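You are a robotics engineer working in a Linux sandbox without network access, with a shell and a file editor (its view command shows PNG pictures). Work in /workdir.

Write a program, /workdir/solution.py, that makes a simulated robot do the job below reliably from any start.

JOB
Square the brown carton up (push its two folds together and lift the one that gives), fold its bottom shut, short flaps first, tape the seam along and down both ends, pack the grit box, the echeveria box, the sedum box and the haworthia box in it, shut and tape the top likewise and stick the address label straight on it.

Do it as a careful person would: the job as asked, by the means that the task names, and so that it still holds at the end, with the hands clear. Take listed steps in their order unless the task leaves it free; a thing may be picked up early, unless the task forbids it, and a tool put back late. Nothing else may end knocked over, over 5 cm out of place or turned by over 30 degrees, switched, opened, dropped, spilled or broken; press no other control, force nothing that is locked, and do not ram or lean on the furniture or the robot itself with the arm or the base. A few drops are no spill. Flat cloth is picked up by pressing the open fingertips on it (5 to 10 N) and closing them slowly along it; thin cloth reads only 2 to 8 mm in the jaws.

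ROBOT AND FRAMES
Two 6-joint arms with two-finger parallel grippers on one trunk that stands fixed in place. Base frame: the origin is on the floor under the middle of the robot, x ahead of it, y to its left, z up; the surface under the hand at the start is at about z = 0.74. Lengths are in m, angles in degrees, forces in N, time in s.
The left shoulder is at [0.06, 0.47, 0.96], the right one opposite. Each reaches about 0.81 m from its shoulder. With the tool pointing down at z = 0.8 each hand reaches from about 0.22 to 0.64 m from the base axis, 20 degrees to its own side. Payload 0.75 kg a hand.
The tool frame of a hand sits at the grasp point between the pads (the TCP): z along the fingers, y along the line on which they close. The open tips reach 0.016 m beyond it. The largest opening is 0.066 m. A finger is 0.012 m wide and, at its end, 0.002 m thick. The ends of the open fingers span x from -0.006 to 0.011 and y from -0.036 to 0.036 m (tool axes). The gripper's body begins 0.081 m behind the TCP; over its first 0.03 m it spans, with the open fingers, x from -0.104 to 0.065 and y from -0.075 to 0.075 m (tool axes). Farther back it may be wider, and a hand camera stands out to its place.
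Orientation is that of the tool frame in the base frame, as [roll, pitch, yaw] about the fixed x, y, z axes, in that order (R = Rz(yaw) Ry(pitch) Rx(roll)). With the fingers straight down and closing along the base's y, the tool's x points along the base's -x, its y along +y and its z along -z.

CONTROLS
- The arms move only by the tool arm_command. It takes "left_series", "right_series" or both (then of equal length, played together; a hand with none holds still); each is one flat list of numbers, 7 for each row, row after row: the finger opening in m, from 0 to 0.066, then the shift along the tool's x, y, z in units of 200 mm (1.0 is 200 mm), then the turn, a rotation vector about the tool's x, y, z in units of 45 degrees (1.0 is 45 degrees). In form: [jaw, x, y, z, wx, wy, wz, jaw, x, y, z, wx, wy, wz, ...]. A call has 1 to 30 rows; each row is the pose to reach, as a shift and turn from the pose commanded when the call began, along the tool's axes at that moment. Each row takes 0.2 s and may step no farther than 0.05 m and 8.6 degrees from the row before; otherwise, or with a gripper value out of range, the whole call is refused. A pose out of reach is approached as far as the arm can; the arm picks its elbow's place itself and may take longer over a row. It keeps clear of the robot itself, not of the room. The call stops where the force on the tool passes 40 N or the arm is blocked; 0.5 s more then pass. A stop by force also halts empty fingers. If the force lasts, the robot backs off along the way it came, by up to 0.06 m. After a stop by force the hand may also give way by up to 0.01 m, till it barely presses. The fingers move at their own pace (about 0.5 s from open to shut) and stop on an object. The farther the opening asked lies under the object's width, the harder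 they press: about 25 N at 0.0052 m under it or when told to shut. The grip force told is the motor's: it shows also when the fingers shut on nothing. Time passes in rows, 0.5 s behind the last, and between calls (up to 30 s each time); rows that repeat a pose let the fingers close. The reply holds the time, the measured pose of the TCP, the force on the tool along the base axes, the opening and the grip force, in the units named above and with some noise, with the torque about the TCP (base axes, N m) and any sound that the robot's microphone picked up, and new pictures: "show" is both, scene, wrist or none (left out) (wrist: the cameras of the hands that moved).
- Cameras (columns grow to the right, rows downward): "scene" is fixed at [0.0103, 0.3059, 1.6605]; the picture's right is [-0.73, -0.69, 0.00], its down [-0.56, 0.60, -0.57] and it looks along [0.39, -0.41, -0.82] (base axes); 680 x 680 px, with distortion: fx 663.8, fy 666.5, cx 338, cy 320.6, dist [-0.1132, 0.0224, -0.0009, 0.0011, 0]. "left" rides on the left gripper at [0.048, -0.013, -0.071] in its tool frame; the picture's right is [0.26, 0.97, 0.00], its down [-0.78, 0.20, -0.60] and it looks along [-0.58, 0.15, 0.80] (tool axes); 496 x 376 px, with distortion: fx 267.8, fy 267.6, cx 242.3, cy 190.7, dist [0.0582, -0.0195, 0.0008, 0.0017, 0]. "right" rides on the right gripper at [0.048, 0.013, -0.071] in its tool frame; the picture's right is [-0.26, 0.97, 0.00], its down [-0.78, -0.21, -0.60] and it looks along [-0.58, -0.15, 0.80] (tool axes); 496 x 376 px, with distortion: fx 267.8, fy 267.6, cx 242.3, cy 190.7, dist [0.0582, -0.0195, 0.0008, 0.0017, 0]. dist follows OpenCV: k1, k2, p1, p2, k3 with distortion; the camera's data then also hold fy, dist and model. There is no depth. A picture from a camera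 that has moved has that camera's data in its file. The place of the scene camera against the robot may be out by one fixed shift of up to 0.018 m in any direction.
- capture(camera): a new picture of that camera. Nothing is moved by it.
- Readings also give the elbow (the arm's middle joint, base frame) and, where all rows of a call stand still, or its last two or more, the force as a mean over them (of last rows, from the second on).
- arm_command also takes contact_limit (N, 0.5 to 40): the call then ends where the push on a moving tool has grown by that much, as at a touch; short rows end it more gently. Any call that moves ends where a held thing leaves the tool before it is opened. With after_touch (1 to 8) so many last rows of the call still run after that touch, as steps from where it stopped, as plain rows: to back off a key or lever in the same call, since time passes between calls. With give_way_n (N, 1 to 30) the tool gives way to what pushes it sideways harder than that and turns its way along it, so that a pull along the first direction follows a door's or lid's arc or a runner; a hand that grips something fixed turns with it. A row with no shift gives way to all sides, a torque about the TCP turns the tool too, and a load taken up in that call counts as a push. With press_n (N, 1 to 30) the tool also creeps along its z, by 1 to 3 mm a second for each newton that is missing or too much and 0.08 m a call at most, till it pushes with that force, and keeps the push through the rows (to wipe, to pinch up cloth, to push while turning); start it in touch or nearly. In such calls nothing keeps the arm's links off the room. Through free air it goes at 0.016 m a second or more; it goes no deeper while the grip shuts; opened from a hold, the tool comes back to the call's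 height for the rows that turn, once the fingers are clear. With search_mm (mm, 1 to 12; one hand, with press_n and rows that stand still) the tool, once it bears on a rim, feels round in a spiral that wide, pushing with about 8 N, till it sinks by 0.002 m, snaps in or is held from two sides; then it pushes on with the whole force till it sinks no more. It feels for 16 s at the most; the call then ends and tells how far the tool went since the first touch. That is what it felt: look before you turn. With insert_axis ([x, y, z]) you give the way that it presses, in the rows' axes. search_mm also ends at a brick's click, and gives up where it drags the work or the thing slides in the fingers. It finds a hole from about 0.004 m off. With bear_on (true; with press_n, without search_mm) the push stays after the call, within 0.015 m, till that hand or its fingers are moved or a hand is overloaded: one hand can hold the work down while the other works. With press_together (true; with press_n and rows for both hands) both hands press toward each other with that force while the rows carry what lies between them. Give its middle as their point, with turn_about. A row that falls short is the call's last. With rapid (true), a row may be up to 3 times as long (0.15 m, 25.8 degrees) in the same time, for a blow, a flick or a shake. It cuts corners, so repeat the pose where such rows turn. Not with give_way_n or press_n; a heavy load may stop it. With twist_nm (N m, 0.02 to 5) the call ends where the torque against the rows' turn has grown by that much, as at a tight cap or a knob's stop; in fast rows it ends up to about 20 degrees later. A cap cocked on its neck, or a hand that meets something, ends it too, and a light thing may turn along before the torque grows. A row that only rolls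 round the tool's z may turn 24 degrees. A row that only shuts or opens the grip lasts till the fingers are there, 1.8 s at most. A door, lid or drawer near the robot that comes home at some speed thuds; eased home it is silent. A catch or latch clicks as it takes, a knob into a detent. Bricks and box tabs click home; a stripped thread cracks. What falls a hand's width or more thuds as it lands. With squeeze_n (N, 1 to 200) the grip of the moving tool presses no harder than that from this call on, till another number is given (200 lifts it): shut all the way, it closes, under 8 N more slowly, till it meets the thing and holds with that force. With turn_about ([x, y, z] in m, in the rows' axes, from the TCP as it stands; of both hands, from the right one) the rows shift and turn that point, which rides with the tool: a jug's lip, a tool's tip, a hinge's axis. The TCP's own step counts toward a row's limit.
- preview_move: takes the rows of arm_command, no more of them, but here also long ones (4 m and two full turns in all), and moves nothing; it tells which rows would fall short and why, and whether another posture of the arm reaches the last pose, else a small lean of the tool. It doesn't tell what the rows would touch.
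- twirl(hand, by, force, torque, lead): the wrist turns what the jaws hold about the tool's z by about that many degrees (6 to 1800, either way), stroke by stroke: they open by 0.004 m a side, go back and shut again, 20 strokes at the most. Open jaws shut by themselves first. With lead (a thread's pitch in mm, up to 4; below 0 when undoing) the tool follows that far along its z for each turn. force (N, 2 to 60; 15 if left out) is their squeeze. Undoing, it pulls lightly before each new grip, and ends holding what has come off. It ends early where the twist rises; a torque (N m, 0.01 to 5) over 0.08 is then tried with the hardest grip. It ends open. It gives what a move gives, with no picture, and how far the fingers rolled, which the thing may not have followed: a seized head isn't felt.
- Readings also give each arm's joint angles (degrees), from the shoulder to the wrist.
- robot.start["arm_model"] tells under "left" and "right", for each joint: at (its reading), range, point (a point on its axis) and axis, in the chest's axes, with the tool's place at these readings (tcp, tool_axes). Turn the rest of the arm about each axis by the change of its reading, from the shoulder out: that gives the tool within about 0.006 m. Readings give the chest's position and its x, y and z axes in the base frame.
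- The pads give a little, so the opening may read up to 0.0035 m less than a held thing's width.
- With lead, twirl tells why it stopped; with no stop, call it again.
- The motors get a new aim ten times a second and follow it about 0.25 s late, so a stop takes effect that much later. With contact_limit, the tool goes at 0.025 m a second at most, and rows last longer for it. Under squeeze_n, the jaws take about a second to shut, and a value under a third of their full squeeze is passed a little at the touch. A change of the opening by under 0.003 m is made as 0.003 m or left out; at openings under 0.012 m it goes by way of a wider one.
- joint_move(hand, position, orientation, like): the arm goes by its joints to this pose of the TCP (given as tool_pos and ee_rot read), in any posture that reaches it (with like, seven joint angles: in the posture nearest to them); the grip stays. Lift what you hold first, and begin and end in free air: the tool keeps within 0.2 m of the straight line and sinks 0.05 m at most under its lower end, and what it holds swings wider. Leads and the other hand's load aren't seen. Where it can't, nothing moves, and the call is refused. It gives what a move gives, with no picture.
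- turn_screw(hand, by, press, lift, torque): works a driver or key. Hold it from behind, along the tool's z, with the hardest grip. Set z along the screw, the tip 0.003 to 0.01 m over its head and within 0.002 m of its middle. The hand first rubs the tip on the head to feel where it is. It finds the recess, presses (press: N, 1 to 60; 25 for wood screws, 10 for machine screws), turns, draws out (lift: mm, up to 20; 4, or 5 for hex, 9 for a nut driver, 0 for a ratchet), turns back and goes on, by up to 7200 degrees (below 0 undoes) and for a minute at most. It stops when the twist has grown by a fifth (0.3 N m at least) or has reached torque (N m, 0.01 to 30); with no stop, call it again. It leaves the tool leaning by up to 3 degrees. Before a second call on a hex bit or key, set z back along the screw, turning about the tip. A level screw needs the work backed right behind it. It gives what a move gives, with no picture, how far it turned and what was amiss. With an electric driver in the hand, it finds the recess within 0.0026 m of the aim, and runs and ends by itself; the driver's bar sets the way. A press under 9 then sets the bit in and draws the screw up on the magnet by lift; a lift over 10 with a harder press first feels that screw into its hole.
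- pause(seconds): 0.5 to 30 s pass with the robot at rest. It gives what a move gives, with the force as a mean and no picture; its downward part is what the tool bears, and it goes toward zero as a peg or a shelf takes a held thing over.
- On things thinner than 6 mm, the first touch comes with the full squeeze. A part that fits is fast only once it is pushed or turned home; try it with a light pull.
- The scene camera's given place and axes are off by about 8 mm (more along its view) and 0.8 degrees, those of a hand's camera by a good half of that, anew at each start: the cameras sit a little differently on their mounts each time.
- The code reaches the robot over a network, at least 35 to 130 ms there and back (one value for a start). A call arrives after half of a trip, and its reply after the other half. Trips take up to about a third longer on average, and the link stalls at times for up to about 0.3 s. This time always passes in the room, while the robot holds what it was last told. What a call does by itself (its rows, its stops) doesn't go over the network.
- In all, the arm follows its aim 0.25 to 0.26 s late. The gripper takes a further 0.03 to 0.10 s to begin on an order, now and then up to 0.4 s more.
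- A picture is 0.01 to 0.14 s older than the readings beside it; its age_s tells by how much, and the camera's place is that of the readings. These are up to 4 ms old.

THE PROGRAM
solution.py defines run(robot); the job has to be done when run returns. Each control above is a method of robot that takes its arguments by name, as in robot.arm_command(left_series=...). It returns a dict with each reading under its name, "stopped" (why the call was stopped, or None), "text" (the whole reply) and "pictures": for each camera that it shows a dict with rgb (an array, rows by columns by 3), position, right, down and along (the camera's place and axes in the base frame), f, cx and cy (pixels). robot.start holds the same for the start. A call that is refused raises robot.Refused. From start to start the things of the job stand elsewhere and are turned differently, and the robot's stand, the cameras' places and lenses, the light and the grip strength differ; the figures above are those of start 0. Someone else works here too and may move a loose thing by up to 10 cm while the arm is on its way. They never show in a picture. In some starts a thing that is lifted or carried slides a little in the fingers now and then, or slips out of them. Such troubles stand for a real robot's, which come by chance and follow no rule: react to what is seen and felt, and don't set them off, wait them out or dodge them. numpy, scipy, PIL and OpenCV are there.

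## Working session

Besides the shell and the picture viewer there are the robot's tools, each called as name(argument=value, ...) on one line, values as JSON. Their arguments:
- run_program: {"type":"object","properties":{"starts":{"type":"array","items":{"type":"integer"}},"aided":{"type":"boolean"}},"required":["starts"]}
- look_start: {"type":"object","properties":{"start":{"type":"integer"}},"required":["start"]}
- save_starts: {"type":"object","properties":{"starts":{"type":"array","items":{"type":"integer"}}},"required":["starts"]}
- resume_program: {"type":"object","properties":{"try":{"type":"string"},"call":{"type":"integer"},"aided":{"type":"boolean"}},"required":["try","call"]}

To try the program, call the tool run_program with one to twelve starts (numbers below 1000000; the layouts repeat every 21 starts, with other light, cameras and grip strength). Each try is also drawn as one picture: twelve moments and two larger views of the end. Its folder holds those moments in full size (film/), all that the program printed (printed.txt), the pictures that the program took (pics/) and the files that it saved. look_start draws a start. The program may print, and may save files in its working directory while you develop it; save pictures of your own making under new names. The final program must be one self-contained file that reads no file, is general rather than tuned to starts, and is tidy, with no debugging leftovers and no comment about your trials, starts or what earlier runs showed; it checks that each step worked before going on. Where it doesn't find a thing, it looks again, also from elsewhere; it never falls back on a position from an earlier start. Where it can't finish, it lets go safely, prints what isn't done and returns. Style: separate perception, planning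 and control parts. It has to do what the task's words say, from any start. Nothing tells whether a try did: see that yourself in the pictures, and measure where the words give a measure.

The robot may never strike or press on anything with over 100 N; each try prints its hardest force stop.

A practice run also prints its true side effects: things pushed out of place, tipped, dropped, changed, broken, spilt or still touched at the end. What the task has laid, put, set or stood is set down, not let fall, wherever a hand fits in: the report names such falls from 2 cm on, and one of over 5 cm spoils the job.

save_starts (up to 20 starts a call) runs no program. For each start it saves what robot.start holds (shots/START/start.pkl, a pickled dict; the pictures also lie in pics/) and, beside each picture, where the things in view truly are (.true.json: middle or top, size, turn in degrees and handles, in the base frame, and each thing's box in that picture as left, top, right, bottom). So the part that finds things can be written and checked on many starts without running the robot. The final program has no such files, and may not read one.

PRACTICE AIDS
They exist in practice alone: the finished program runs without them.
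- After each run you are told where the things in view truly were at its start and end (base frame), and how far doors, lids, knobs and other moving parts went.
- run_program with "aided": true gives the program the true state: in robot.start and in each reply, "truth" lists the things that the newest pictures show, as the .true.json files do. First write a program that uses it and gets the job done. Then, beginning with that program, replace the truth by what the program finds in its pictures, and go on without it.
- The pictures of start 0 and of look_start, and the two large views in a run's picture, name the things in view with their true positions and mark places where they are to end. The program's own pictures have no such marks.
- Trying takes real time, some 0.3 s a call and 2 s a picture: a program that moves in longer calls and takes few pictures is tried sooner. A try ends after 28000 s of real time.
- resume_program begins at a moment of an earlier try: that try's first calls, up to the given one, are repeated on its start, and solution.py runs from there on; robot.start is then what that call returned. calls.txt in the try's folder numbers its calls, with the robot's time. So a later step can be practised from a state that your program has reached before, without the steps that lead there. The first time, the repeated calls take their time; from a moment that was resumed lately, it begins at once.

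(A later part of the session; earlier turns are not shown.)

run_program(starts=[0,2,5,6,19,20], aided=true)

```text
start 0: the program ran to its end; ended at 1287 s after 1026 calls; force stops 0; side effects: none; picture: runs/073_start0/film.png
truly, at the start (base frame, m): brown carton middle [0.417, -0.146, 0.742], turned -58.0 degrees; grit box middle [0.447, 0.252, 0.756], turned 59.0 degrees; brown carton inside top [0.381, -0.168, 0.818], turned -58.0 degrees; echeveria box middle [0.401, 0.087, 0.76], turned -27.0 degrees; sedum box middle [0.332, 0.283, 0.76], turned 104.0 degrees; haworthia box middle [0.531, 0.116, 0.76], turned -84.0 degrees; address label middle [0.637, 0.081, 0.815], turned -108.0 degrees; brown carton left bottom flap middle [0.328, -0.159, 0.748], turned to 0.0 degrees (shut 90.0, open 0.0); brown carton front bottom flap middle [0.344, -0.191, 0.742], turned to 0.0 degrees (shut 90.0, open 0.0); brown carton left wall middle [0.399, -0.116, 0.748], turned to 2.0 degrees (shut 90.0, open 0.0); brown carton left top flap middle [0.469, -0.072, 0.748], turned to 0.0 degrees (shut 90.0, open 0.0); brown carton front top flap middle [0.491, -0.1, 0.742], turned to 0.0 degrees (shut 90.0, open 0.0); brown carton back bottom flap middle [0.422, -0.318, 0.751], turned to 0.0 degrees (shut 90.0, open 0.0); brown carton back wall middle [0.496, -0.273, 0.751], turned to 178.0 degrees (shut 90.0, open 0.0); brown carton back top flap middle [0.569, -0.228, 0.751], turned to 0.0 degrees (shut 90.0, open 0.0); label feeder middle [0.668, 0.07, 0.777], turned -108.0 degrees
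truly, at the end (base frame, m): brown carton middle [0.466, -0.12, 0.79], turned -48.0 degrees; address label middle [0.43, -0.148, 0.84], turned -138.0 degrees; red tape gun middle [0.529, -0.517, 0.769], turned 23.0 degrees; brown carton right top flap middle [0.459, -0.224, 0.834], turned to 90.0 degrees (shut 90.0, open 0.0); brown carton back top flap middle [0.378, -0.194, 0.838], turned to 90.2 degrees (shut 90.0, open 0.0); brown carton back wall middle [0.349, -0.22, 0.79], turned to 88.0 degrees (shut 90.0, open 0.0); brown carton right wall middle [0.483, -0.253, 0.79], turned to 92.0 degrees (shut 90.0, open 0.0); brown carton front top flap middle [0.438, -0.146, 0.838], turned to 90.3 degrees (shut 90.0, open 0.0)
truly, parts that move: brown carton left bottom flap turns from 90 (shut) to 0 (open) degrees: 0 at the start, 0 to 131 on the way, 89.7 at the end; brown carton front bottom flap turns from 90 (shut) to 0 (open) degrees: 0 at the start, -0.7 to 90.3 on the way, 90 at the end; brown carton left wall turns from 90 (shut) to 0 (open) degrees: 2 at the start, 2 to 135 on the way, 92 at the end; brown carton left top flap turns from 90 (shut) to 0 (open) degrees: 0 at the start, 0 to 121.2 on the way, 90 at the end; brown carton front top flap turns from 90 (shut) to 0 (open) degrees: 0 at the start, -40.9 to 90.3 on the way, 90.3 at the end; brown carton back bottom flap turns from 90 (shut) to 0 (open) degrees: 0 at the start, -2.2 to 90.3 on the way, 90 at the end; brown carton back wall turns from 90 (shut) to 0 (open) degrees: 178 at the start, 45 to 178 on the way, 88 at the end; brown carton back top flap turns from 90 (shut) to 0 (open) degrees: 0 at the start, -73.6 to 90.3 on the way, 90.2 at the end
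1026 ALL DONE
1026 end at call 1026 real 1323 s

start 2: the program ran to its end; ended at 340 s after 281 calls; force stops 0; side effects: none; picture: runs/073_start2/film.png
truly, at the start (base frame, m): grit box middle [0.572, 0.273, 0.756], turned -1.0 degrees; brown carton inside top [0.409, -0.055, 0.818], turned -82.0 degrees; echeveria box middle [0.447, 0.158, 0.76], turned 149.0 degrees; sedum box middle [0.429, 0.274, 0.76], turned 9.0 degrees; haworthia box middle [0.57, 0.145, 0.76], turned -144.0 degrees; address label middle [0.673, 0.179, 0.815], turned -77.0 degrees; brown carton front bottom flap middle [0.366, -0.061, 0.742], turned to 0.0 degrees (shut 90.0, open 0.0); brown carton left bottom flap middle [0.364, -0.026, 0.748], turned to 0.0 degrees (shut 90.0, open 0.0); brown carton back bottom flap middle [0.387, -0.21, 0.751], turned to 0.0 degrees (shut 90.0, open 0.0); brown carton left wall middle [0.446, -0.014, 0.748], turned to 2.0 degrees (shut 90.0, open 0.0); brown carton right bottom flap middle [0.396, -0.244, 0.744], turned to -0.0 degrees (shut 90.0, open 0.0); brown carton back wall middle [0.473, -0.197, 0.751], turned to 178.0 degrees (shut 90.0, open 0.0); brown carton right wall middle [0.478, -0.232, 0.744], turned to 2.0 degrees (shut 90.0, open 0.0); brown carton left top flap middle [0.527, -0.002, 0.748], turned to 0.0 degrees (shut 90.0, open 0.0); brown carton front top flap middle [0.536, -0.036, 0.742], turned to 0.0 degrees (shut 90.0, open 0.0); brown carton back top flap middle [0.558, -0.184, 0.751], turned to 0.0 degrees (shut 90.0, open 0.0)
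truly, at the end (base frame, m): brown carton middle [0.428, -0.034, 0.742], turned -81.0 degrees; grit box middle [0.572, 0.273, 0.756], turned -1.0 degrees; brown carton inside top [0.387, -0.04, 0.818], turned -81.0 degrees; echeveria box middle [0.41, 0.166, 0.76], turned 180.0 degrees; sedum box middle [0.429, 0.274, 0.76], turned 9.0 degrees; address label middle [0.673, 0.179, 0.815], turned -77.0 degrees; red tape gun middle [0.551, -0.443, 0.769], turned 9.0 degrees; brown carton right bottom flap middle [0.373, -0.22, 0.779], turned to -0.0 degrees (shut 90.0, open 0.0); brown carton back bottom flap middle [0.362, -0.175, 0.821], turned to 0.0 degrees (shut 90.0, open 0.0); brown carton right wall middle [0.455, -0.208, 0.78], turned to 30.0 degrees (shut 90.0, open 0.0); brown carton back wall middle [0.448, -0.162, 0.821], turned to 150.0 degrees (shut 90.0, open 0.0)
truly, parts that move: brown carton front bottom flap turns from 90 (shut) to 0 (open) degrees: 0 at the start, 0 to 0.4 on the way, 0.4 at the end; brown carton left bottom flap turns from 90 (shut) to 0 (open) degrees: 0 at the start, 0 to 0 on the way, 0 at the end; brown carton back bottom flap turns from 90 (shut) to 0 (open) degrees: 0 at the start, 0 to 0 on the way, 0 at the end; brown carton left wall turns from 90 (shut) to 0 (open) degrees: 2 at the start, 2 to 86.8 on the way, 30 at the end; brown carton right bottom flap turns from 90 (shut) to 0 (open) degrees: -0 at the start, -0 to -0 on the way, -0 at the end; brown carton back wall turns from 90 (shut) to 0 (open) degrees: 178 at the start, 93.2 to 178 on the way, 150 at the end; brown carton right wall turns from 90 (shut) to 0 (open) degrees: 2 at the start, 2 to 86.8 on the way, 30 at the end; brown carton left top flap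 turns from 90 (shut) to 0 (open) degrees: 0 at the start, 0 to 0 on the way, 0 at the end
246 Could not square the carton up: the carton is not square.
261 Could not square the carton up: the carton is not square.
276 Could not square the carton up: the carton is not square.
281 GAVE UP at step 1
281 end at call 281 real 371 s

start 5: the program ran to its end; ended at 628 s after 500 calls; force stops 1, the hardest at 41 N; side effects: none; picture: runs/073_start5/film.png
truly, at the start (base frame, m): grit box middle [0.529, 0.253, 0.756], turned 47.0 degrees; brown carton inside top [0.438, -0.105, 0.818], turned -90.0 degrees; echeveria box middle [0.355, 0.061, 0.76], turned -24.0 degrees; sedum box middle [0.396, 0.205, 0.76], turned 85.0 degrees; haworthia box middle [0.532, 0.089, 0.76], turned 101.0 degrees; address label middle [0.628, 0.12, 0.815], turned -90.0 degrees; brown carton left bottom flap middle [0.398, -0.07, 0.748], turned to 0.0 degrees (shut 90.0, open 0.0); brown carton front bottom flap middle [0.394, -0.105, 0.742], turned to 0.0 degrees (shut 90.0, open 0.0); label feeder middle [0.661, 0.12, 0.777], turned -90.0 degrees; brown carton left wall middle [0.48, -0.07, 0.748], turned to 2.0 degrees (shut 90.0, open 0.0); brown carton back bottom flap middle [0.394, -0.255, 0.751], turned to 0.0 degrees (shut 90.0, open 0.0); brown carton right bottom flap middle [0.397, -0.29, 0.744], turned to -0.0 degrees (shut 90.0, open 0.0); brown carton back wall middle [0.48, -0.255, 0.751], turned to 178.0 degrees (shut 90.0, open 0.0); brown carton left top flap middle [0.562, -0.07, 0.748], turned to 0.0 degrees (shut 90.0, open 0.0); brown carton front top flap middle [0.566, -0.105, 0.742], turned to 0.0 degrees (shut 90.0, open 0.0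); brown carton right wall middle [0.48, -0.29, 0.744], turned to 2.0 degrees (shut 90.0, open 0.0)
truly, at the end (base frame, m): brown carton middle [0.362, -0.224, 0.864], turned -47.0 degrees; grit box middle [0.529, 0.253, 0.756], turned 47.0 degrees; brown carton inside top [0.418, -0.171, 0.906], turned -47.0 degrees; echeveria box middle [0.354, 0.324, 0.76], turned -15.0 degrees; sedum box middle [0.396, 0.205, 0.76], turned 85.0 degrees; haworthia box middle [0.474, 0.323, 0.76], turned 60.0 degrees; address label middle [0.628, 0.12, 0.815], turned -90.0 degrees; red tape gun middle [0.577, -0.534, 0.769], turned 19.0 degrees; brown carton right wall middle [0.492, -0.251, 0.864], turned to 92.4 degrees (shut 90.0, open 0.0); brown carton right top flap middle [0.492, -0.251, 0.782], turned to -0.0 degrees (shut 90.0, open 0.0); brown carton right bottom flap middle [0.465, -0.224, 0.908], turned to 90.0 degrees (shut 90.0, open 0.0); brown carton front top flap middle [0.362, -0.223, 0.778], turned to 1.8 degrees (shut 90.0, open 0.0); brown carton front bottom flap middle [0.389, -0.198, 0.912], turned to 90.3 degrees (shut 90.0, open 0.0); brown carton back bottom flap middle [0.441, -0.14, 0.912], turned to 90.3 degrees (shut 90.0, open 0.0); brown carton back wall middle [0.469, -0.114, 0.864], turned to 87.6 degrees (shut 90.0, open 0.0); brown carton left bottom flap middle [0.366, -0.114, 0.908], turned to 90.0 degrees (shut 90.0, open 0.0)
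truly, parts that move: brown carton left bottom flap turns from 90 (shut) to 0 (open) degrees: 0 at the start, 0 to 135.1 on the way, 90 at the end; brown carton front bottom flap turns from 90 (shut) to 0 (open) degrees: 0 at the start, -0.9 to 90.3 on the way, 90.3 at the end; brown carton left wall turns from 90 (shut) to 0 (open) degrees: 2 at the start, 2 to 135 on the way, 92.4 at the end; brown carton back bottom flap turns from 90 (shut) to 0 (open) degrees: 0 at the start, -2.4 to 90.3 on the way, 90.3 at the end; brown carton right bottom flap turns from 90 (shut) to 0 (open) degrees: -0 at the start, -0 to 130.1 on the way, 90 at the end; brown carton back wall turns from 90 (shut) to 0 (open) degrees: 178 at the start, 45 to 178 on the way, 87.6 at the end; brown carton left top flap turns from 90 (shut) to 0 (open) degrees: 0 at the start, 0 to 0 on the way, -0 at the end; brown carton front top flap turns from 90 (shut) to 0 (open) degrees: 0 at the start, 0 to 3.4 on the way, 1.8 at the end
441 Could not shut and tape the bottom: a move was stopped: stopped in row 1 (right hand): the force on the tool passed its limit at 41 N (the readings are from after the stop); the commanded pose is now the measured one.
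469 Could not shut and tape the bottom: the gun cannot be found.
494 Could not shut and tape the bottom: the gun cannot be found.
500 GAVE UP at step 4
500 end at call 500 real 707 s

start 6: the program ran to its end; ended at 644 s after 466 calls; force stops 3, the hardest at 48 N; side effects: none; picture: runs/073_start6/film.png
truly, at the start (base frame, m): grit box middle [0.582, 0.19, 0.756], turned -86.0 degrees; brown carton inside top [0.444, -0.128, 0.818], turned -104.0 degrees; echeveria box middle [0.369, 0.156, 0.76], turned -20.0 degrees; sedum box middle [0.471, 0.264, 0.76], turned 117.0 degrees; haworthia box middle [0.503, 0.052, 0.76], turned 179.0 degrees; address label middle [0.662, 0.095, 0.815], turned -79.0 degrees; brown carton left bottom flap middle [0.414, -0.085, 0.748], turned to 0.0 degrees (shut 90.0, open 0.0); brown carton front bottom flap middle [0.401, -0.118, 0.742], turned to 0.0 degrees (shut 90.0, open 0.0); brown carton back bottom flap middle [0.365, -0.263, 0.751], turned to 0.0 degrees (shut 90.0, open 0.0); brown carton left wall middle [0.494, -0.104, 0.748], turned to 2.0 degrees (shut 90.0, open 0.0); brown carton right bottom flap middle [0.361, -0.298, 0.744], turned to -0.0 degrees (shut 90.0, open 0.0); brown carton back wall middle [0.449, -0.284, 0.751], turned to 178.0 degrees (shut 90.0, open 0.0); brown carton right wall middle [0.441, -0.318, 0.744], turned to 2.0 degrees (shut 90.0, open 0.0); brown carton left top flap middle [0.574, -0.124, 0.748], turned to 0.0 degrees (shut 90.0, open 0.0); brown carton front top flap middle [0.569, -0.159, 0.742], turned to 0.0 degrees (shut 90.0, open 0.0)
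truly, at the end (base frame, m): brown carton middle [0.351, -0.224, 0.864], turned -46.0 degrees; grit box middle [0.582, 0.19, 0.756], turned -86.0 degrees; brown carton inside top [0.406, -0.171, 0.906], turned -46.0 degrees; echeveria box middle [0.369, 0.156, 0.76], turned -20.0 degrees; sedum box middle [0.471, 0.264, 0.76], turned 117.0 degrees; haworthia box middle [0.345, 0.257, 0.76], turned -180.0 degrees; address label middle [0.662, 0.095, 0.815], turned -79.0 degrees; red tape gun middle [0.55, -0.514, 0.769], turned 4.0 degrees; brown carton right top flap middle [0.481, -0.25, 0.782], turned to -0.0 degrees (shut 90.0, open 0.0); brown carton right wall middle [0.481, -0.25, 0.864], turned to 92.4 degrees (shut 90.0, open 0.0); brown carton right bottom flap middle [0.454, -0.223, 0.908], turned to 90.0 degrees (shut 90.0, open 0.0); brown carton front top flap middle [0.351, -0.223, 0.778], turned to 1.6 degrees (shut 90.0, open 0.0); brown carton front bottom flap middle [0.378, -0.198, 0.912], turned to 90.3 degrees (shut 90.0, open 0.0); brown carton back bottom flap middle [0.43, -0.14, 0.912], turned to 90.3 degrees (shut 90.0, open 0.0); brown carton back wall middle [0.457, -0.114, 0.864], turned to 87.6 degrees (shut 90.0, open 0.0); carton leaflet middle [0.845, -0.247, 0.873], turned -100.0 degrees
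truly, parts that move: brown carton left bottom flap turns from 90 (shut) to 0 (open) degrees: 0 at the start, 0 to 133.7 on the way, 90 at the end; brown carton front bottom flap turns from 90 (shut) to 0 (open) degrees: 0 at the start, -2.5 to 90.3 on the way, 90.3 at the end; brown carton back bottom flap turns from 90 (shut) to 0 (open) degrees: 0 at the start, -3.2 to 90.3 on the way, 90.3 at the end; brown carton left wall turns from 90 (shut) to 0 (open) degrees: 2 at the start, 2 to 135 on the way, 92.4 at the end; brown carton right bottom flap turns from 90 (shut) to 0 (open) degrees: -0 at the start, -0 to 131.4 on the way, 90 at the end; brown carton back wall turns from 90 (shut) to 0 (open) degrees: 178 at the start, 45 to 178 on the way, 87.6 at the end; brown carton right wall turns from 90 (shut) to 0 (open) degrees: 2 at the start, 2 to 135 on the way, 92.4 at the end; brown carton left top flap turns from 90 (shut) to 0 (open) degrees: 0 at the start, 0 to 0 on the way, 0 at the end
392 Could not shut and tape the bottom: a move was stopped: stopped in row 3 (right hand): the force on the tool passed its limit at 48 N (the readings are from after the stop); the commanded pose is now the measured one.
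407 While backing out, a move was stopped: stopped in row 3 (right hand): the force on the tool passed its limit at 46 N (the readings are from after the stop); the commanded pose is now the measured one.
426 Could not shut and tape the bottom: the right arm finds no free way.
445 While backing out, a move was stopped: stopped in row 1 (right hand): the force on the tool passed its limit at 41 N (the readings are from after the stop); the commanded pose is now the measured one.
460 Could not shut and tape the bottom: the right arm finds no free way.
466 GAVE UP at step 4
466 end at call 466 real 730 s

start 19: the program ran to its end; ended at 354 s after 280 calls; force stops 0; side effects: none; picture: runs/073_start19/film.png
truly, at the start (base frame, m): brown carton middle [0.48, -0.155, 0.742], turned -90.0 degrees; grit box middle [0.416, 0.211, 0.756], turned -53.0 degrees; brown carton inside top [0.438, -0.155, 0.818], turned -90.0 degrees; echeveria box middle [0.547, 0.202, 0.76], turned -17.0 degrees; sedum box middle [0.357, 0.067, 0.76], turned -28.0 degrees; haworthia box middle [0.499, 0.05, 0.76], turned 24.0 degrees; address label middle [0.628, 0.07, 0.815], turned -90.0 degrees; brown carton front bottom flap middle [0.394, -0.155, 0.742], turned to 0.0 degrees (shut 90.0, open 0.0); brown carton left bottom flap middle [0.398, -0.12, 0.748], turned to 0.0 degrees (shut 90.0, open 0.0); brown carton back bottom flap middle [0.394, -0.305, 0.751], turned to 0.0 degrees (shut 90.0, open 0.0); brown carton left wall middle [0.48, -0.12, 0.748], turned to 2.0 degrees (shut 90.0, open 0.0); brown carton back wall middle [0.48, -0.305, 0.751], turned to 178.0 degrees (shut 90.0, open 0.0); brown carton right bottom flap middle [0.397, -0.34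, 0.744], turned to -0.0 degrees (shut 90.0, open 0.0); brown carton right wall middle [0.48, -0.34, 0.744], turned to 2.0 degrees (shut 90.0, open 0.0); brown carton left top flap middle [0.562, -0.12, 0.748], turned to 0.0 degrees (shut 90.0, open 0.0); brown carton front top flap middle [0.566, -0.155, 0.742], turned to 0.0 degrees (shut 90.0, open 0.0)
truly, at the end (base frame, m): brown carton middle [0.452, -0.067, 0.742], turned -89.0 degrees; grit box middle [0.416, 0.211, 0.756], turned -53.0 degrees; brown carton inside top [0.41, -0.068, 0.818], turned -89.0 degrees; echeveria box middle [0.547, 0.202, 0.76], turned -17.0 degrees; haworthia box middle [0.475, 0.32, 0.76], turned 16.0 degrees; address label middle [0.628, 0.07, 0.815], turned -90.0 degrees; red tape gun middle [0.519, -0.556, 0.769], turned 10.0 degrees; brown carton right bottom flap middle [0.372, -0.244, 0.779], turned to -0.0 degrees (shut 90.0, open 0.0); brown carton back bottom flap middle [0.368, -0.198, 0.82], turned to 0.0 degrees (shut 90.0, open 0.0); brown carton right wall middle [0.455, -0.243, 0.779], turned to 29.6 degrees (shut 90.0, open 0.0); brown carton back wall middle [0.454, -0.197, 0.82], turned to 150.4 degrees (shut 90.0, open 0.0); brown carton right top flap middle [0.537, -0.242, 0.779], turned to -0.0 degrees (shut 90.0, open 0.0); brown carton back top flap middle [0.54, -0.196, 0.82], turned to 0.0 degrees (shut 90.0, open 0.0)
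truly, parts that move: brown carton front bottom flap turns from 90 (shut) to 0 (open) degrees: 0 at the start, 0 to 0.1 on the way, 0.1 at the end; brown carton left bottom flap turns from 90 (shut) to 0 (open) degrees: 0 at the start, 0 to 0.4 on the way, 0.3 at the end; brown carton back bottom flap turns from 90 (shut) to 0 (open) degrees: 0 at the start, 0 to 0 on the way, 0 at the end; brown carton left wall turns from 90 (shut) to 0 (open) degrees: 2 at the start, 2 to 88.4 on the way, 29.6 at the end; brown carton back wall turns from 90 (shut) to 0 (open) degrees: 178 at the start, 91.6 to 178 on the way, 150.4 at the end; brown carton right bottom flap turns from 90 (shut) to 0 (open) degrees: -0 at the start, -0 to -0 on the way, -0 at the end; brown carton right wall turns from 90 (shut) to 0 (open) degrees: 2 at the start, 2 to 88.4 on the way, 29.6 at the end; brown carton left top flap turns from 90 (shut) to 0 (open) degrees: 0 at the start, 0 to 0 on the way, 0 at the end
245 Could not square the carton up: the carton is not square.
260 Could not square the carton up: the carton is not square.
275 Could not square the carton up: the carton is not square.
280 GAVE UP at step 1
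280 end at call 280 real 393 s

start 20: the program ran to its end; ended at 449 s after 368 calls; force stops 0; side effects: none; picture: runs/073_start20/film.png
truly, at the start (base frame, m): brown carton middle [0.466, -0.144, 0.742], turned -99.0 degrees; grit box middle [0.532, 0.084, 0.756], turned -17.0 degrees; brown carton inside top [0.425, -0.137, 0.818], turned -99.0 degrees; echeveria box middle [0.348, 0.098, 0.76], turned -79.0 degrees; sedum box middle [0.541, 0.26, 0.76], turned -112.0 degrees; haworthia box middle [0.361, 0.239, 0.76], turned 69.0 degrees; address label middle [0.628, 0.12, 0.815], turned -90.0 degrees; brown carton left bottom flap middle [0.391, -0.096, 0.748], turned to 0.0 degrees (shut 90.0, open 0.0); brown carton front bottom flap middle [0.381, -0.13, 0.742], turned to 0.0 degrees (shut 90.0, open 0.0); brown carton back bottom flap middle [0.357, -0.278, 0.751], turned to 0.0 degrees (shut 90.0, open 0.0); brown carton left wall middle [0.472, -0.109, 0.748], turned to 2.0 degrees (shut 90.0, open 0.0); brown carton right bottom flap middle [0.355, -0.313, 0.744], turned to -0.0 degrees (shut 90.0, open 0.0); brown carton back wall middle [0.442, -0.292, 0.751], turned to 178.0 degrees (shut 90.0, open 0.0); brown carton right wall middle [0.437, -0.326, 0.744], turned to 2.0 degrees (shut 90.0, open 0.0); brown carton left top flap middle [0.553, -0.122, 0.748], turned to 0.0 degrees (shut 90.0, open 0.0); brown carton front top flap middle [0.552, -0.157, 0.742], turned to 0.0 degrees (shut 90.0, open 0.0)
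truly, at the end (base frame, m): brown carton middle [0.448, -0.04, 0.742], turned -94.0 degrees; grit box middle [0.462, 0.174, 0.756], turned -15.0 degrees; brown carton inside top [0.406, -0.037, 0.818], turned -94.0 degrees; echeveria box middle [0.435, 0.326, 0.76], turned -29.0 degrees; sedum box middle [0.541, 0.26, 0.76], turned -112.0 degrees; haworthia box middle [0.361, 0.239, 0.76], turned 69.0 degrees; address label middle [0.628, 0.12, 0.815], turned -90.0 degrees; red tape gun middle [0.519, -0.506, 0.769], turned 10.0 degrees; brown carton right bottom flap middle [0.354, -0.211, 0.778], turned to -0.1 degrees (shut 90.0, open 0.0); brown carton back bottom flap middle [0.353, -0.166, 0.817], turned to 0.1 degrees (shut 90.0, open 0.0); brown carton right wall middle [0.436, -0.217, 0.778], turned to 28.5 degrees (shut 90.0, open 0.0); brown carton back wall middle [0.439, -0.172, 0.817], turned to 151.5 degrees (shut 90.0, open 0.0); brown carton right top flap middle [0.518, -0.222, 0.778], turned to 0.0 degrees (shut 90.0, open 0.0)
truly, parts that move: brown carton left bottom flap turns from 90 (shut) to 0 (open) degrees: 0 at the start, 0 to 0.4 on the way, 0.4 at the end; brown carton front bottom flap turns from 90 (shut) to 0 (open) degrees: 0 at the start, 0 to 0.3 on the way, 0.3 at the end; brown carton back bottom flap turns from 90 (shut) to 0 (open) degrees: 0 at the start, 0 to 0.1 on the way, 0.1 at the end; brown carton left wall turns from 90 (shut) to 0 (open) degrees: 2 at the start, 2 to 86.5 on the way, 28.5 at the end; brown carton right bottom flap turns from 90 (shut) to 0 (open) degrees: -0 at the start, -0.1 to -0 on the way, -0.1 at the end; brown carton back wall turns from 90 (shut) to 0 (open) degrees: 178 at the start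, 93.5 to 178 on the way, 151.5 at the end; brown carton right wall turns from 90 (shut) to 0 (open) degrees: 2 at the start, 2 to 86.5 on the way, 28.5 at the end; brown carton left top flap turns from 90 (shut) to 0 (open) degrees: 0 at the start, 0 to 0.1 on the way, 0.1 at the end
338 Could not square the carton up: the carton is not square.
351 Could not square the carton up: the carton is not square.
364 Could not square the carton up: the carton is not square.
368 GAVE UP at step 1
368 end at call 368 real 493 s
```

View /workdir/runs/073_start0/film.png

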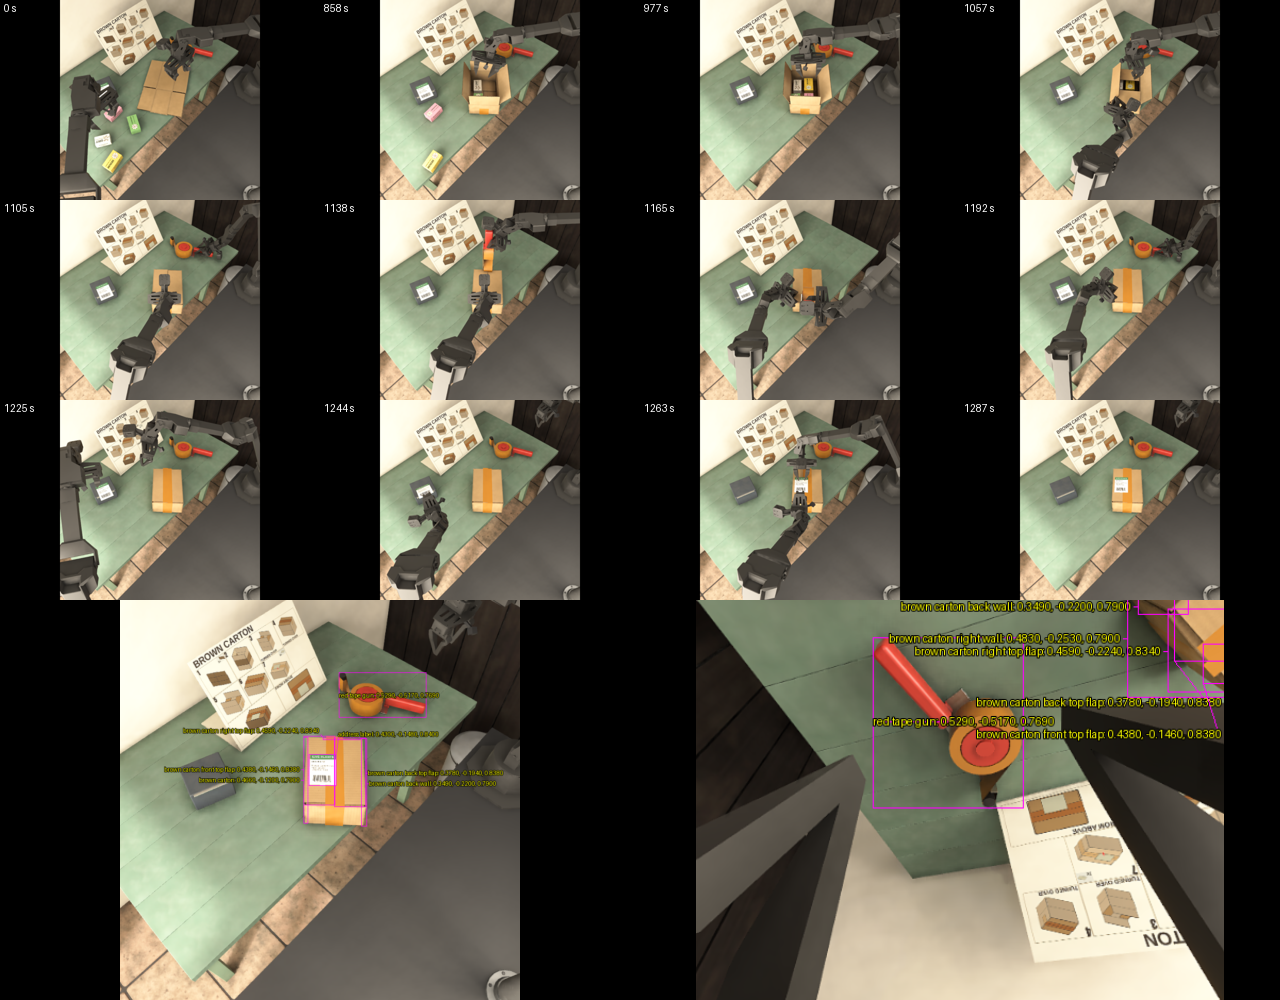

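```bash
cd /workdir && for s in 2 19 0 5; do echo "--- $s"; ./lg 073_start$s/ 137 330 2>/dev/null | grep "open_flat\|overbend\|place_flat\|squaring" | cut -c1-125| sed 's/b-\?[0-9]?\? f-\?[0-9]?\? l-\?[0-9]?\? //; s/ r-\?0?\?//'; done 2>&1 | head -5; sed -i 's#/workdir/runs/$1\*/log.txt#/workdir/runs/$1/log.txt#' lg;  for s in 2 19 0; do echo "--- $s"; ./lg 073_start$s 137 330 | grep "open_flat\|overbend\|place_flat\|squaring" | cut -c1-125| sed 's/b-\?[0-9]?\? f-\?[0-9]?\? l-\?[0-9]?\? //; s/ r-\?0?\?//'; done
```

```text
--- 2
--- 19
--- 0
--- 5
--- 2
138 squaring_place [455 -46] -81.0 -> [435 -125] -80.0
158 squaring_place [455 -46] -81.0 -> [435 -110] -80.0
169 place_flat L e[0 0 1] F[-3 4 4] w66 R e[1 3 4] F[1 1 2] w66 | [462 -123 746] -82 lw=2
171 place_flat L e[5 0 6] F[-5 7 4] w66 R e[4 4 7] F[5 3 2] w66 | [448 -183 746] -81 lw=2
173 place_flat L e[1 2 -4] F[1 -1 -3] w66 R e[-1 1 -2] F[0 0 -3] w66 | [448 -183 746] -81 lw=2
182 squaring_place [440 -106] -80.2 -> [440 -106] -80.2
204 squaring_place [440 -106] -80.2 -> [440 -106] -80.2
216 open_flat L e[-1 -3 3] F[-1 1 3] w3 R e[1 0 2] F[1 0 2] w0 | [448 -183 746] -81 lw=2
218 open_flat L e[-4 -2 1] F[-6 7 16] w3 R e[-1 0 1] F[-2 -2 9] w0 | [448 -183 746] -81 lw=2
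220 open_flat L e[-4 -2 1] F[-11 17 16] w2 R e[0 -4 -2] F[6 -11 0] w0 | [447 -178 746] -81 lw=2
222 open_flat L e[-4 -1 1] F[-8 16 15] w2 R e[0 0 2] F[0 -9 -1] w0 | [446 -168 780] -80 lw=29
225 open_flat L e[-4 -2 1] F[-8 11 14] w2 R e[8 -17 5] F[-5 -14 4] w0 | [442 -114 819] -78 lw=87
227 open_flat L e[0 -1 0] F[4 -2 -2] w3 | [438 -98 784] -81 lw=32
231 overbend R e[-6 6 3] F[-6 -7 1] w0 | [438 -98 782] -81 lw=30
235 overbend R e[-1 0 -4] F[0 0 -2] w0 | [438 -98 782] -81 lw=30
--- 19
137 squaring_place [476 -155] -89.4 -> [435 -155] -86.0
158 squaring_place [476 -155] -89.4 -> [435 -155] -86.0
180 squaring_place [476 -155] -89.4 -> [435 -155] -86.0
190 place_flat L e[-3 -3 3] F[-4 6 2] w66 R e[1 1 2] F[0 0 2] w66 | [480 -230 746] -90 lw=2
192 place_flat L e[5 3 2] F[3 -4 -3] w66 R e[5 3 6] F[5 1 2] w66 | [452 -228 746] -88 lw=2
194 place_flat L e[0 3 -4] F[2 -2 -4] w66 R e[0 2 -1] F[0 -1 -3] w66 | [451 -229 746] -88 lw=2
203 squaring_place [446 -152] -88.1 -> [446 -152] -88.1
214 open_flat L e[2 0 2] F[-2 2 2] w4 R e[-1 -1 1] F[0 1 1] w0 | [451 -229 746] -88 lw=2
216 open_flat L e[1 3 -1] F[-6 8 13] w4 R e[-4 -1 -2] F[-2 -1 6] w0 | [451 -229 746] -88 lw=2
218 open_flat L e[1 4 -1] F[-12 22 15] w2 R e[-6 3 -4] F[-1 -10 -1] w0 | [450 -215 746] -89 lw=2
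220 open_flat L e[0 0 -2] F[5 2 5] w2 R e[1 2 2] F[0 -10 0] w0 | [454 -205 781] -88 lw=30
223 open_flat L e[0 1 -1] F[0 0 5] w2 R e[5 -13 5] F[-6 -11 2] w0 | [454 -147 819] -87 lw=87
225 open_flat L e[-2 -1 -2] F[5 -4 -2] w4 | [452 -132 819] -87 lw=88
230 overbend R e[-4 8 3] F[-5 -6 1] w0 | [454 -131 782] -89 lw=31
234 overbend R e[-1 -1 -3] F[0 1 -3] w0 | [454 -132 780] -89 lw=30
--- 0
156 squaring_place [413 -147] -58.5 -> [420 -140] -68.0
166 place_flat L e[-1 0 2] F[-1 5 2] w66 R e[0 3 2] F[-1 0 2] w66 | [456 -210 746] -58 lw=2
168 place_flat L e[-2 -1 1] F[-3 5 1] w66 R e[6 1 5] F[5 2 1] w66 | [457 -208 746] -59 lw=2
170 place_flat L e[-2 1 -6] F[0 0 -2] w66 R e[-1 0 -3] F[1 1 -4] w66 | [457 -208 746] -59 lw=2
178 squaring_place [414 -148] -58.9 -> [420 -140] -68.0
187 place_flat L e[0 0 3] F[-2 5 1] w66 R e[2 0 2] F[-1 1 2] w66 | [457 -208 746] -59 lw=2
189 place_flat L e[-9 -7 1] F[0 0 2] w66 R e[6 -1 5] F[4 0 2] w66 | [458 -207 746] -60 lw=2
191 place_flat L e[-1 1 -6] F[0 0 -3] w66 R e[1 0 -3] F[1 0 -3] w66 | [458 -206 746] -60 lw=2
199 squaring_place [416 -144] -61.1 -> [416 -144] -61.1
211 open_flat L e[0 -1 4] F[-1 1 2] w4 R e[2 0 2] F[0 0 2] w0 | [456 -207 746] -62 lw=2
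213 open_flat L e[-2 3 -2] F[-6 9 15] w4 R e[-1 0 -2] F[0 0 2] w0 | [456 -207 746] -62 lw=2
215 open_flat L e[-2 3 -2] F[-11 18 15] w3 R e[-4 3 -3] F[8 -10 -2] w0 | [450 -197 748] -62 lw=2
217 open_flat L e[0 0 -2] F[-2 5 5] w2 R e[3 -7 2] F[11 -10 0] w0 | [447 -192 782] -61 lw=2
219 open_flat L e[-1 -1 -1] F[1 -4 5] w3 R e[1 1 3] F[-6 -1 1] w0 | [451 -196 746] -61 lw=2
221 open_flat R e[-1 0 -2] F[1 1 -3] w0 | [451 -196 746] -61 lw=2
223 open_flat L e[-1 -1 0] F[2 -4 -3] w4 | [451 -196 746] -61 lw=2
238 squaring_place [410 -132] -60.8 -> [420 -125] -68.0
247 place_flat L e[-1 2 1] F[-1 5 3] w66 R e[0 0 3] F[1 0 2] w66 | [451 -196 746] -61 lw=2
249 place_flat L e[-5 -6 1] F[2 -6 -3] w66 R e[2 -1 5] F[1 0 3] w66 | [453 -194 746] -63 lw=2
251 place_flat L e[1 2 -5] F[1 -1 -3] w66 R e[-1 -3 -3] F[0 0 -3] w66 | [452 -194 746] -62 lw=2
259 squaring_place [414 -130] -62.2 -> [420 -125] -68.0
268 place_flat L e[0 0 3] F[-2 4 2] w66 R e[2 0 2] F[0 0 1] w66 | [452 -194 746] -62 lw=2
270 place_flat L e[-7 -6 2] F[2 -7 -3] w66 R e[4 -2 5] F[2 0 5] w66 | [453 -194 746] -63 lw=2
272 place_flat L e[0 3 -6] F[-1 1 -1] w66 R e[1 -2 -1] F[1 0 -4] w66 | [453 -194 746] -63 lw=2
280 squaring_place [414 -130] -62.4 -> [414 -130] -62.4
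291 open_flat L e[0 0 1] F[-2 2 2] w4 R e[1 0 3] F[0 -1 2] w0 | [452 -194 746] -63 lw=2
293 open_flat L e[-2 2 -2] F[-5 9 16] w4 R e[-3 -1 -4] F[0 0 3] w0 | [452 -194 746] -63 lw=2
295 open_flat L e[-2 2 -2] F[-11 18 16] w3 R e[-3 2 -5] F[9 -9 -3] w0 | [447 -184 746] -63 lw=2
297 open_flat L e[0 0 -2] F[0 1 4] w2 R e[-1 3 0] F[9 -7 0] w0 | [443 -175 782] -63 lw=30
300 open_flat L e[-1 1 -3] F[1 -4 3] w1 R e[3 1 15] F[-5 -6 10] w0 | [418 -122 819] -62 lw=86
302 open_flat L e[1 -1 0] F[4 -4 -2] w4 | [418 -122 818] -62 lw=86
307 overbend R e[0 4 12] F[-4 -9 11] w0 | [386 -57 796] -62 lw=135
311 overbend R e[-1 0 -4] F[0 1 -2] w0 | [410 -100 819] -62 lw=93
```

```bash
cd /workdir && ls && wc -l src/*
```

```text
dev
go
lg
old
pics
py
runs
shots
solution.py
src
start0
tmp
    25 src/0_head.py
   194 src/1_geometry.py
   218 src/2a_camera.py
    89 src/2b_things.py
   144 src/2c_matching.py
   253 src/2d_finding.py
   205 src/3a_body.py
   427 src/3b_plans.py
   102 src/3c_boxes.py
   280 src/4_control.py
   676 src/5_job.py
  2613 total
```

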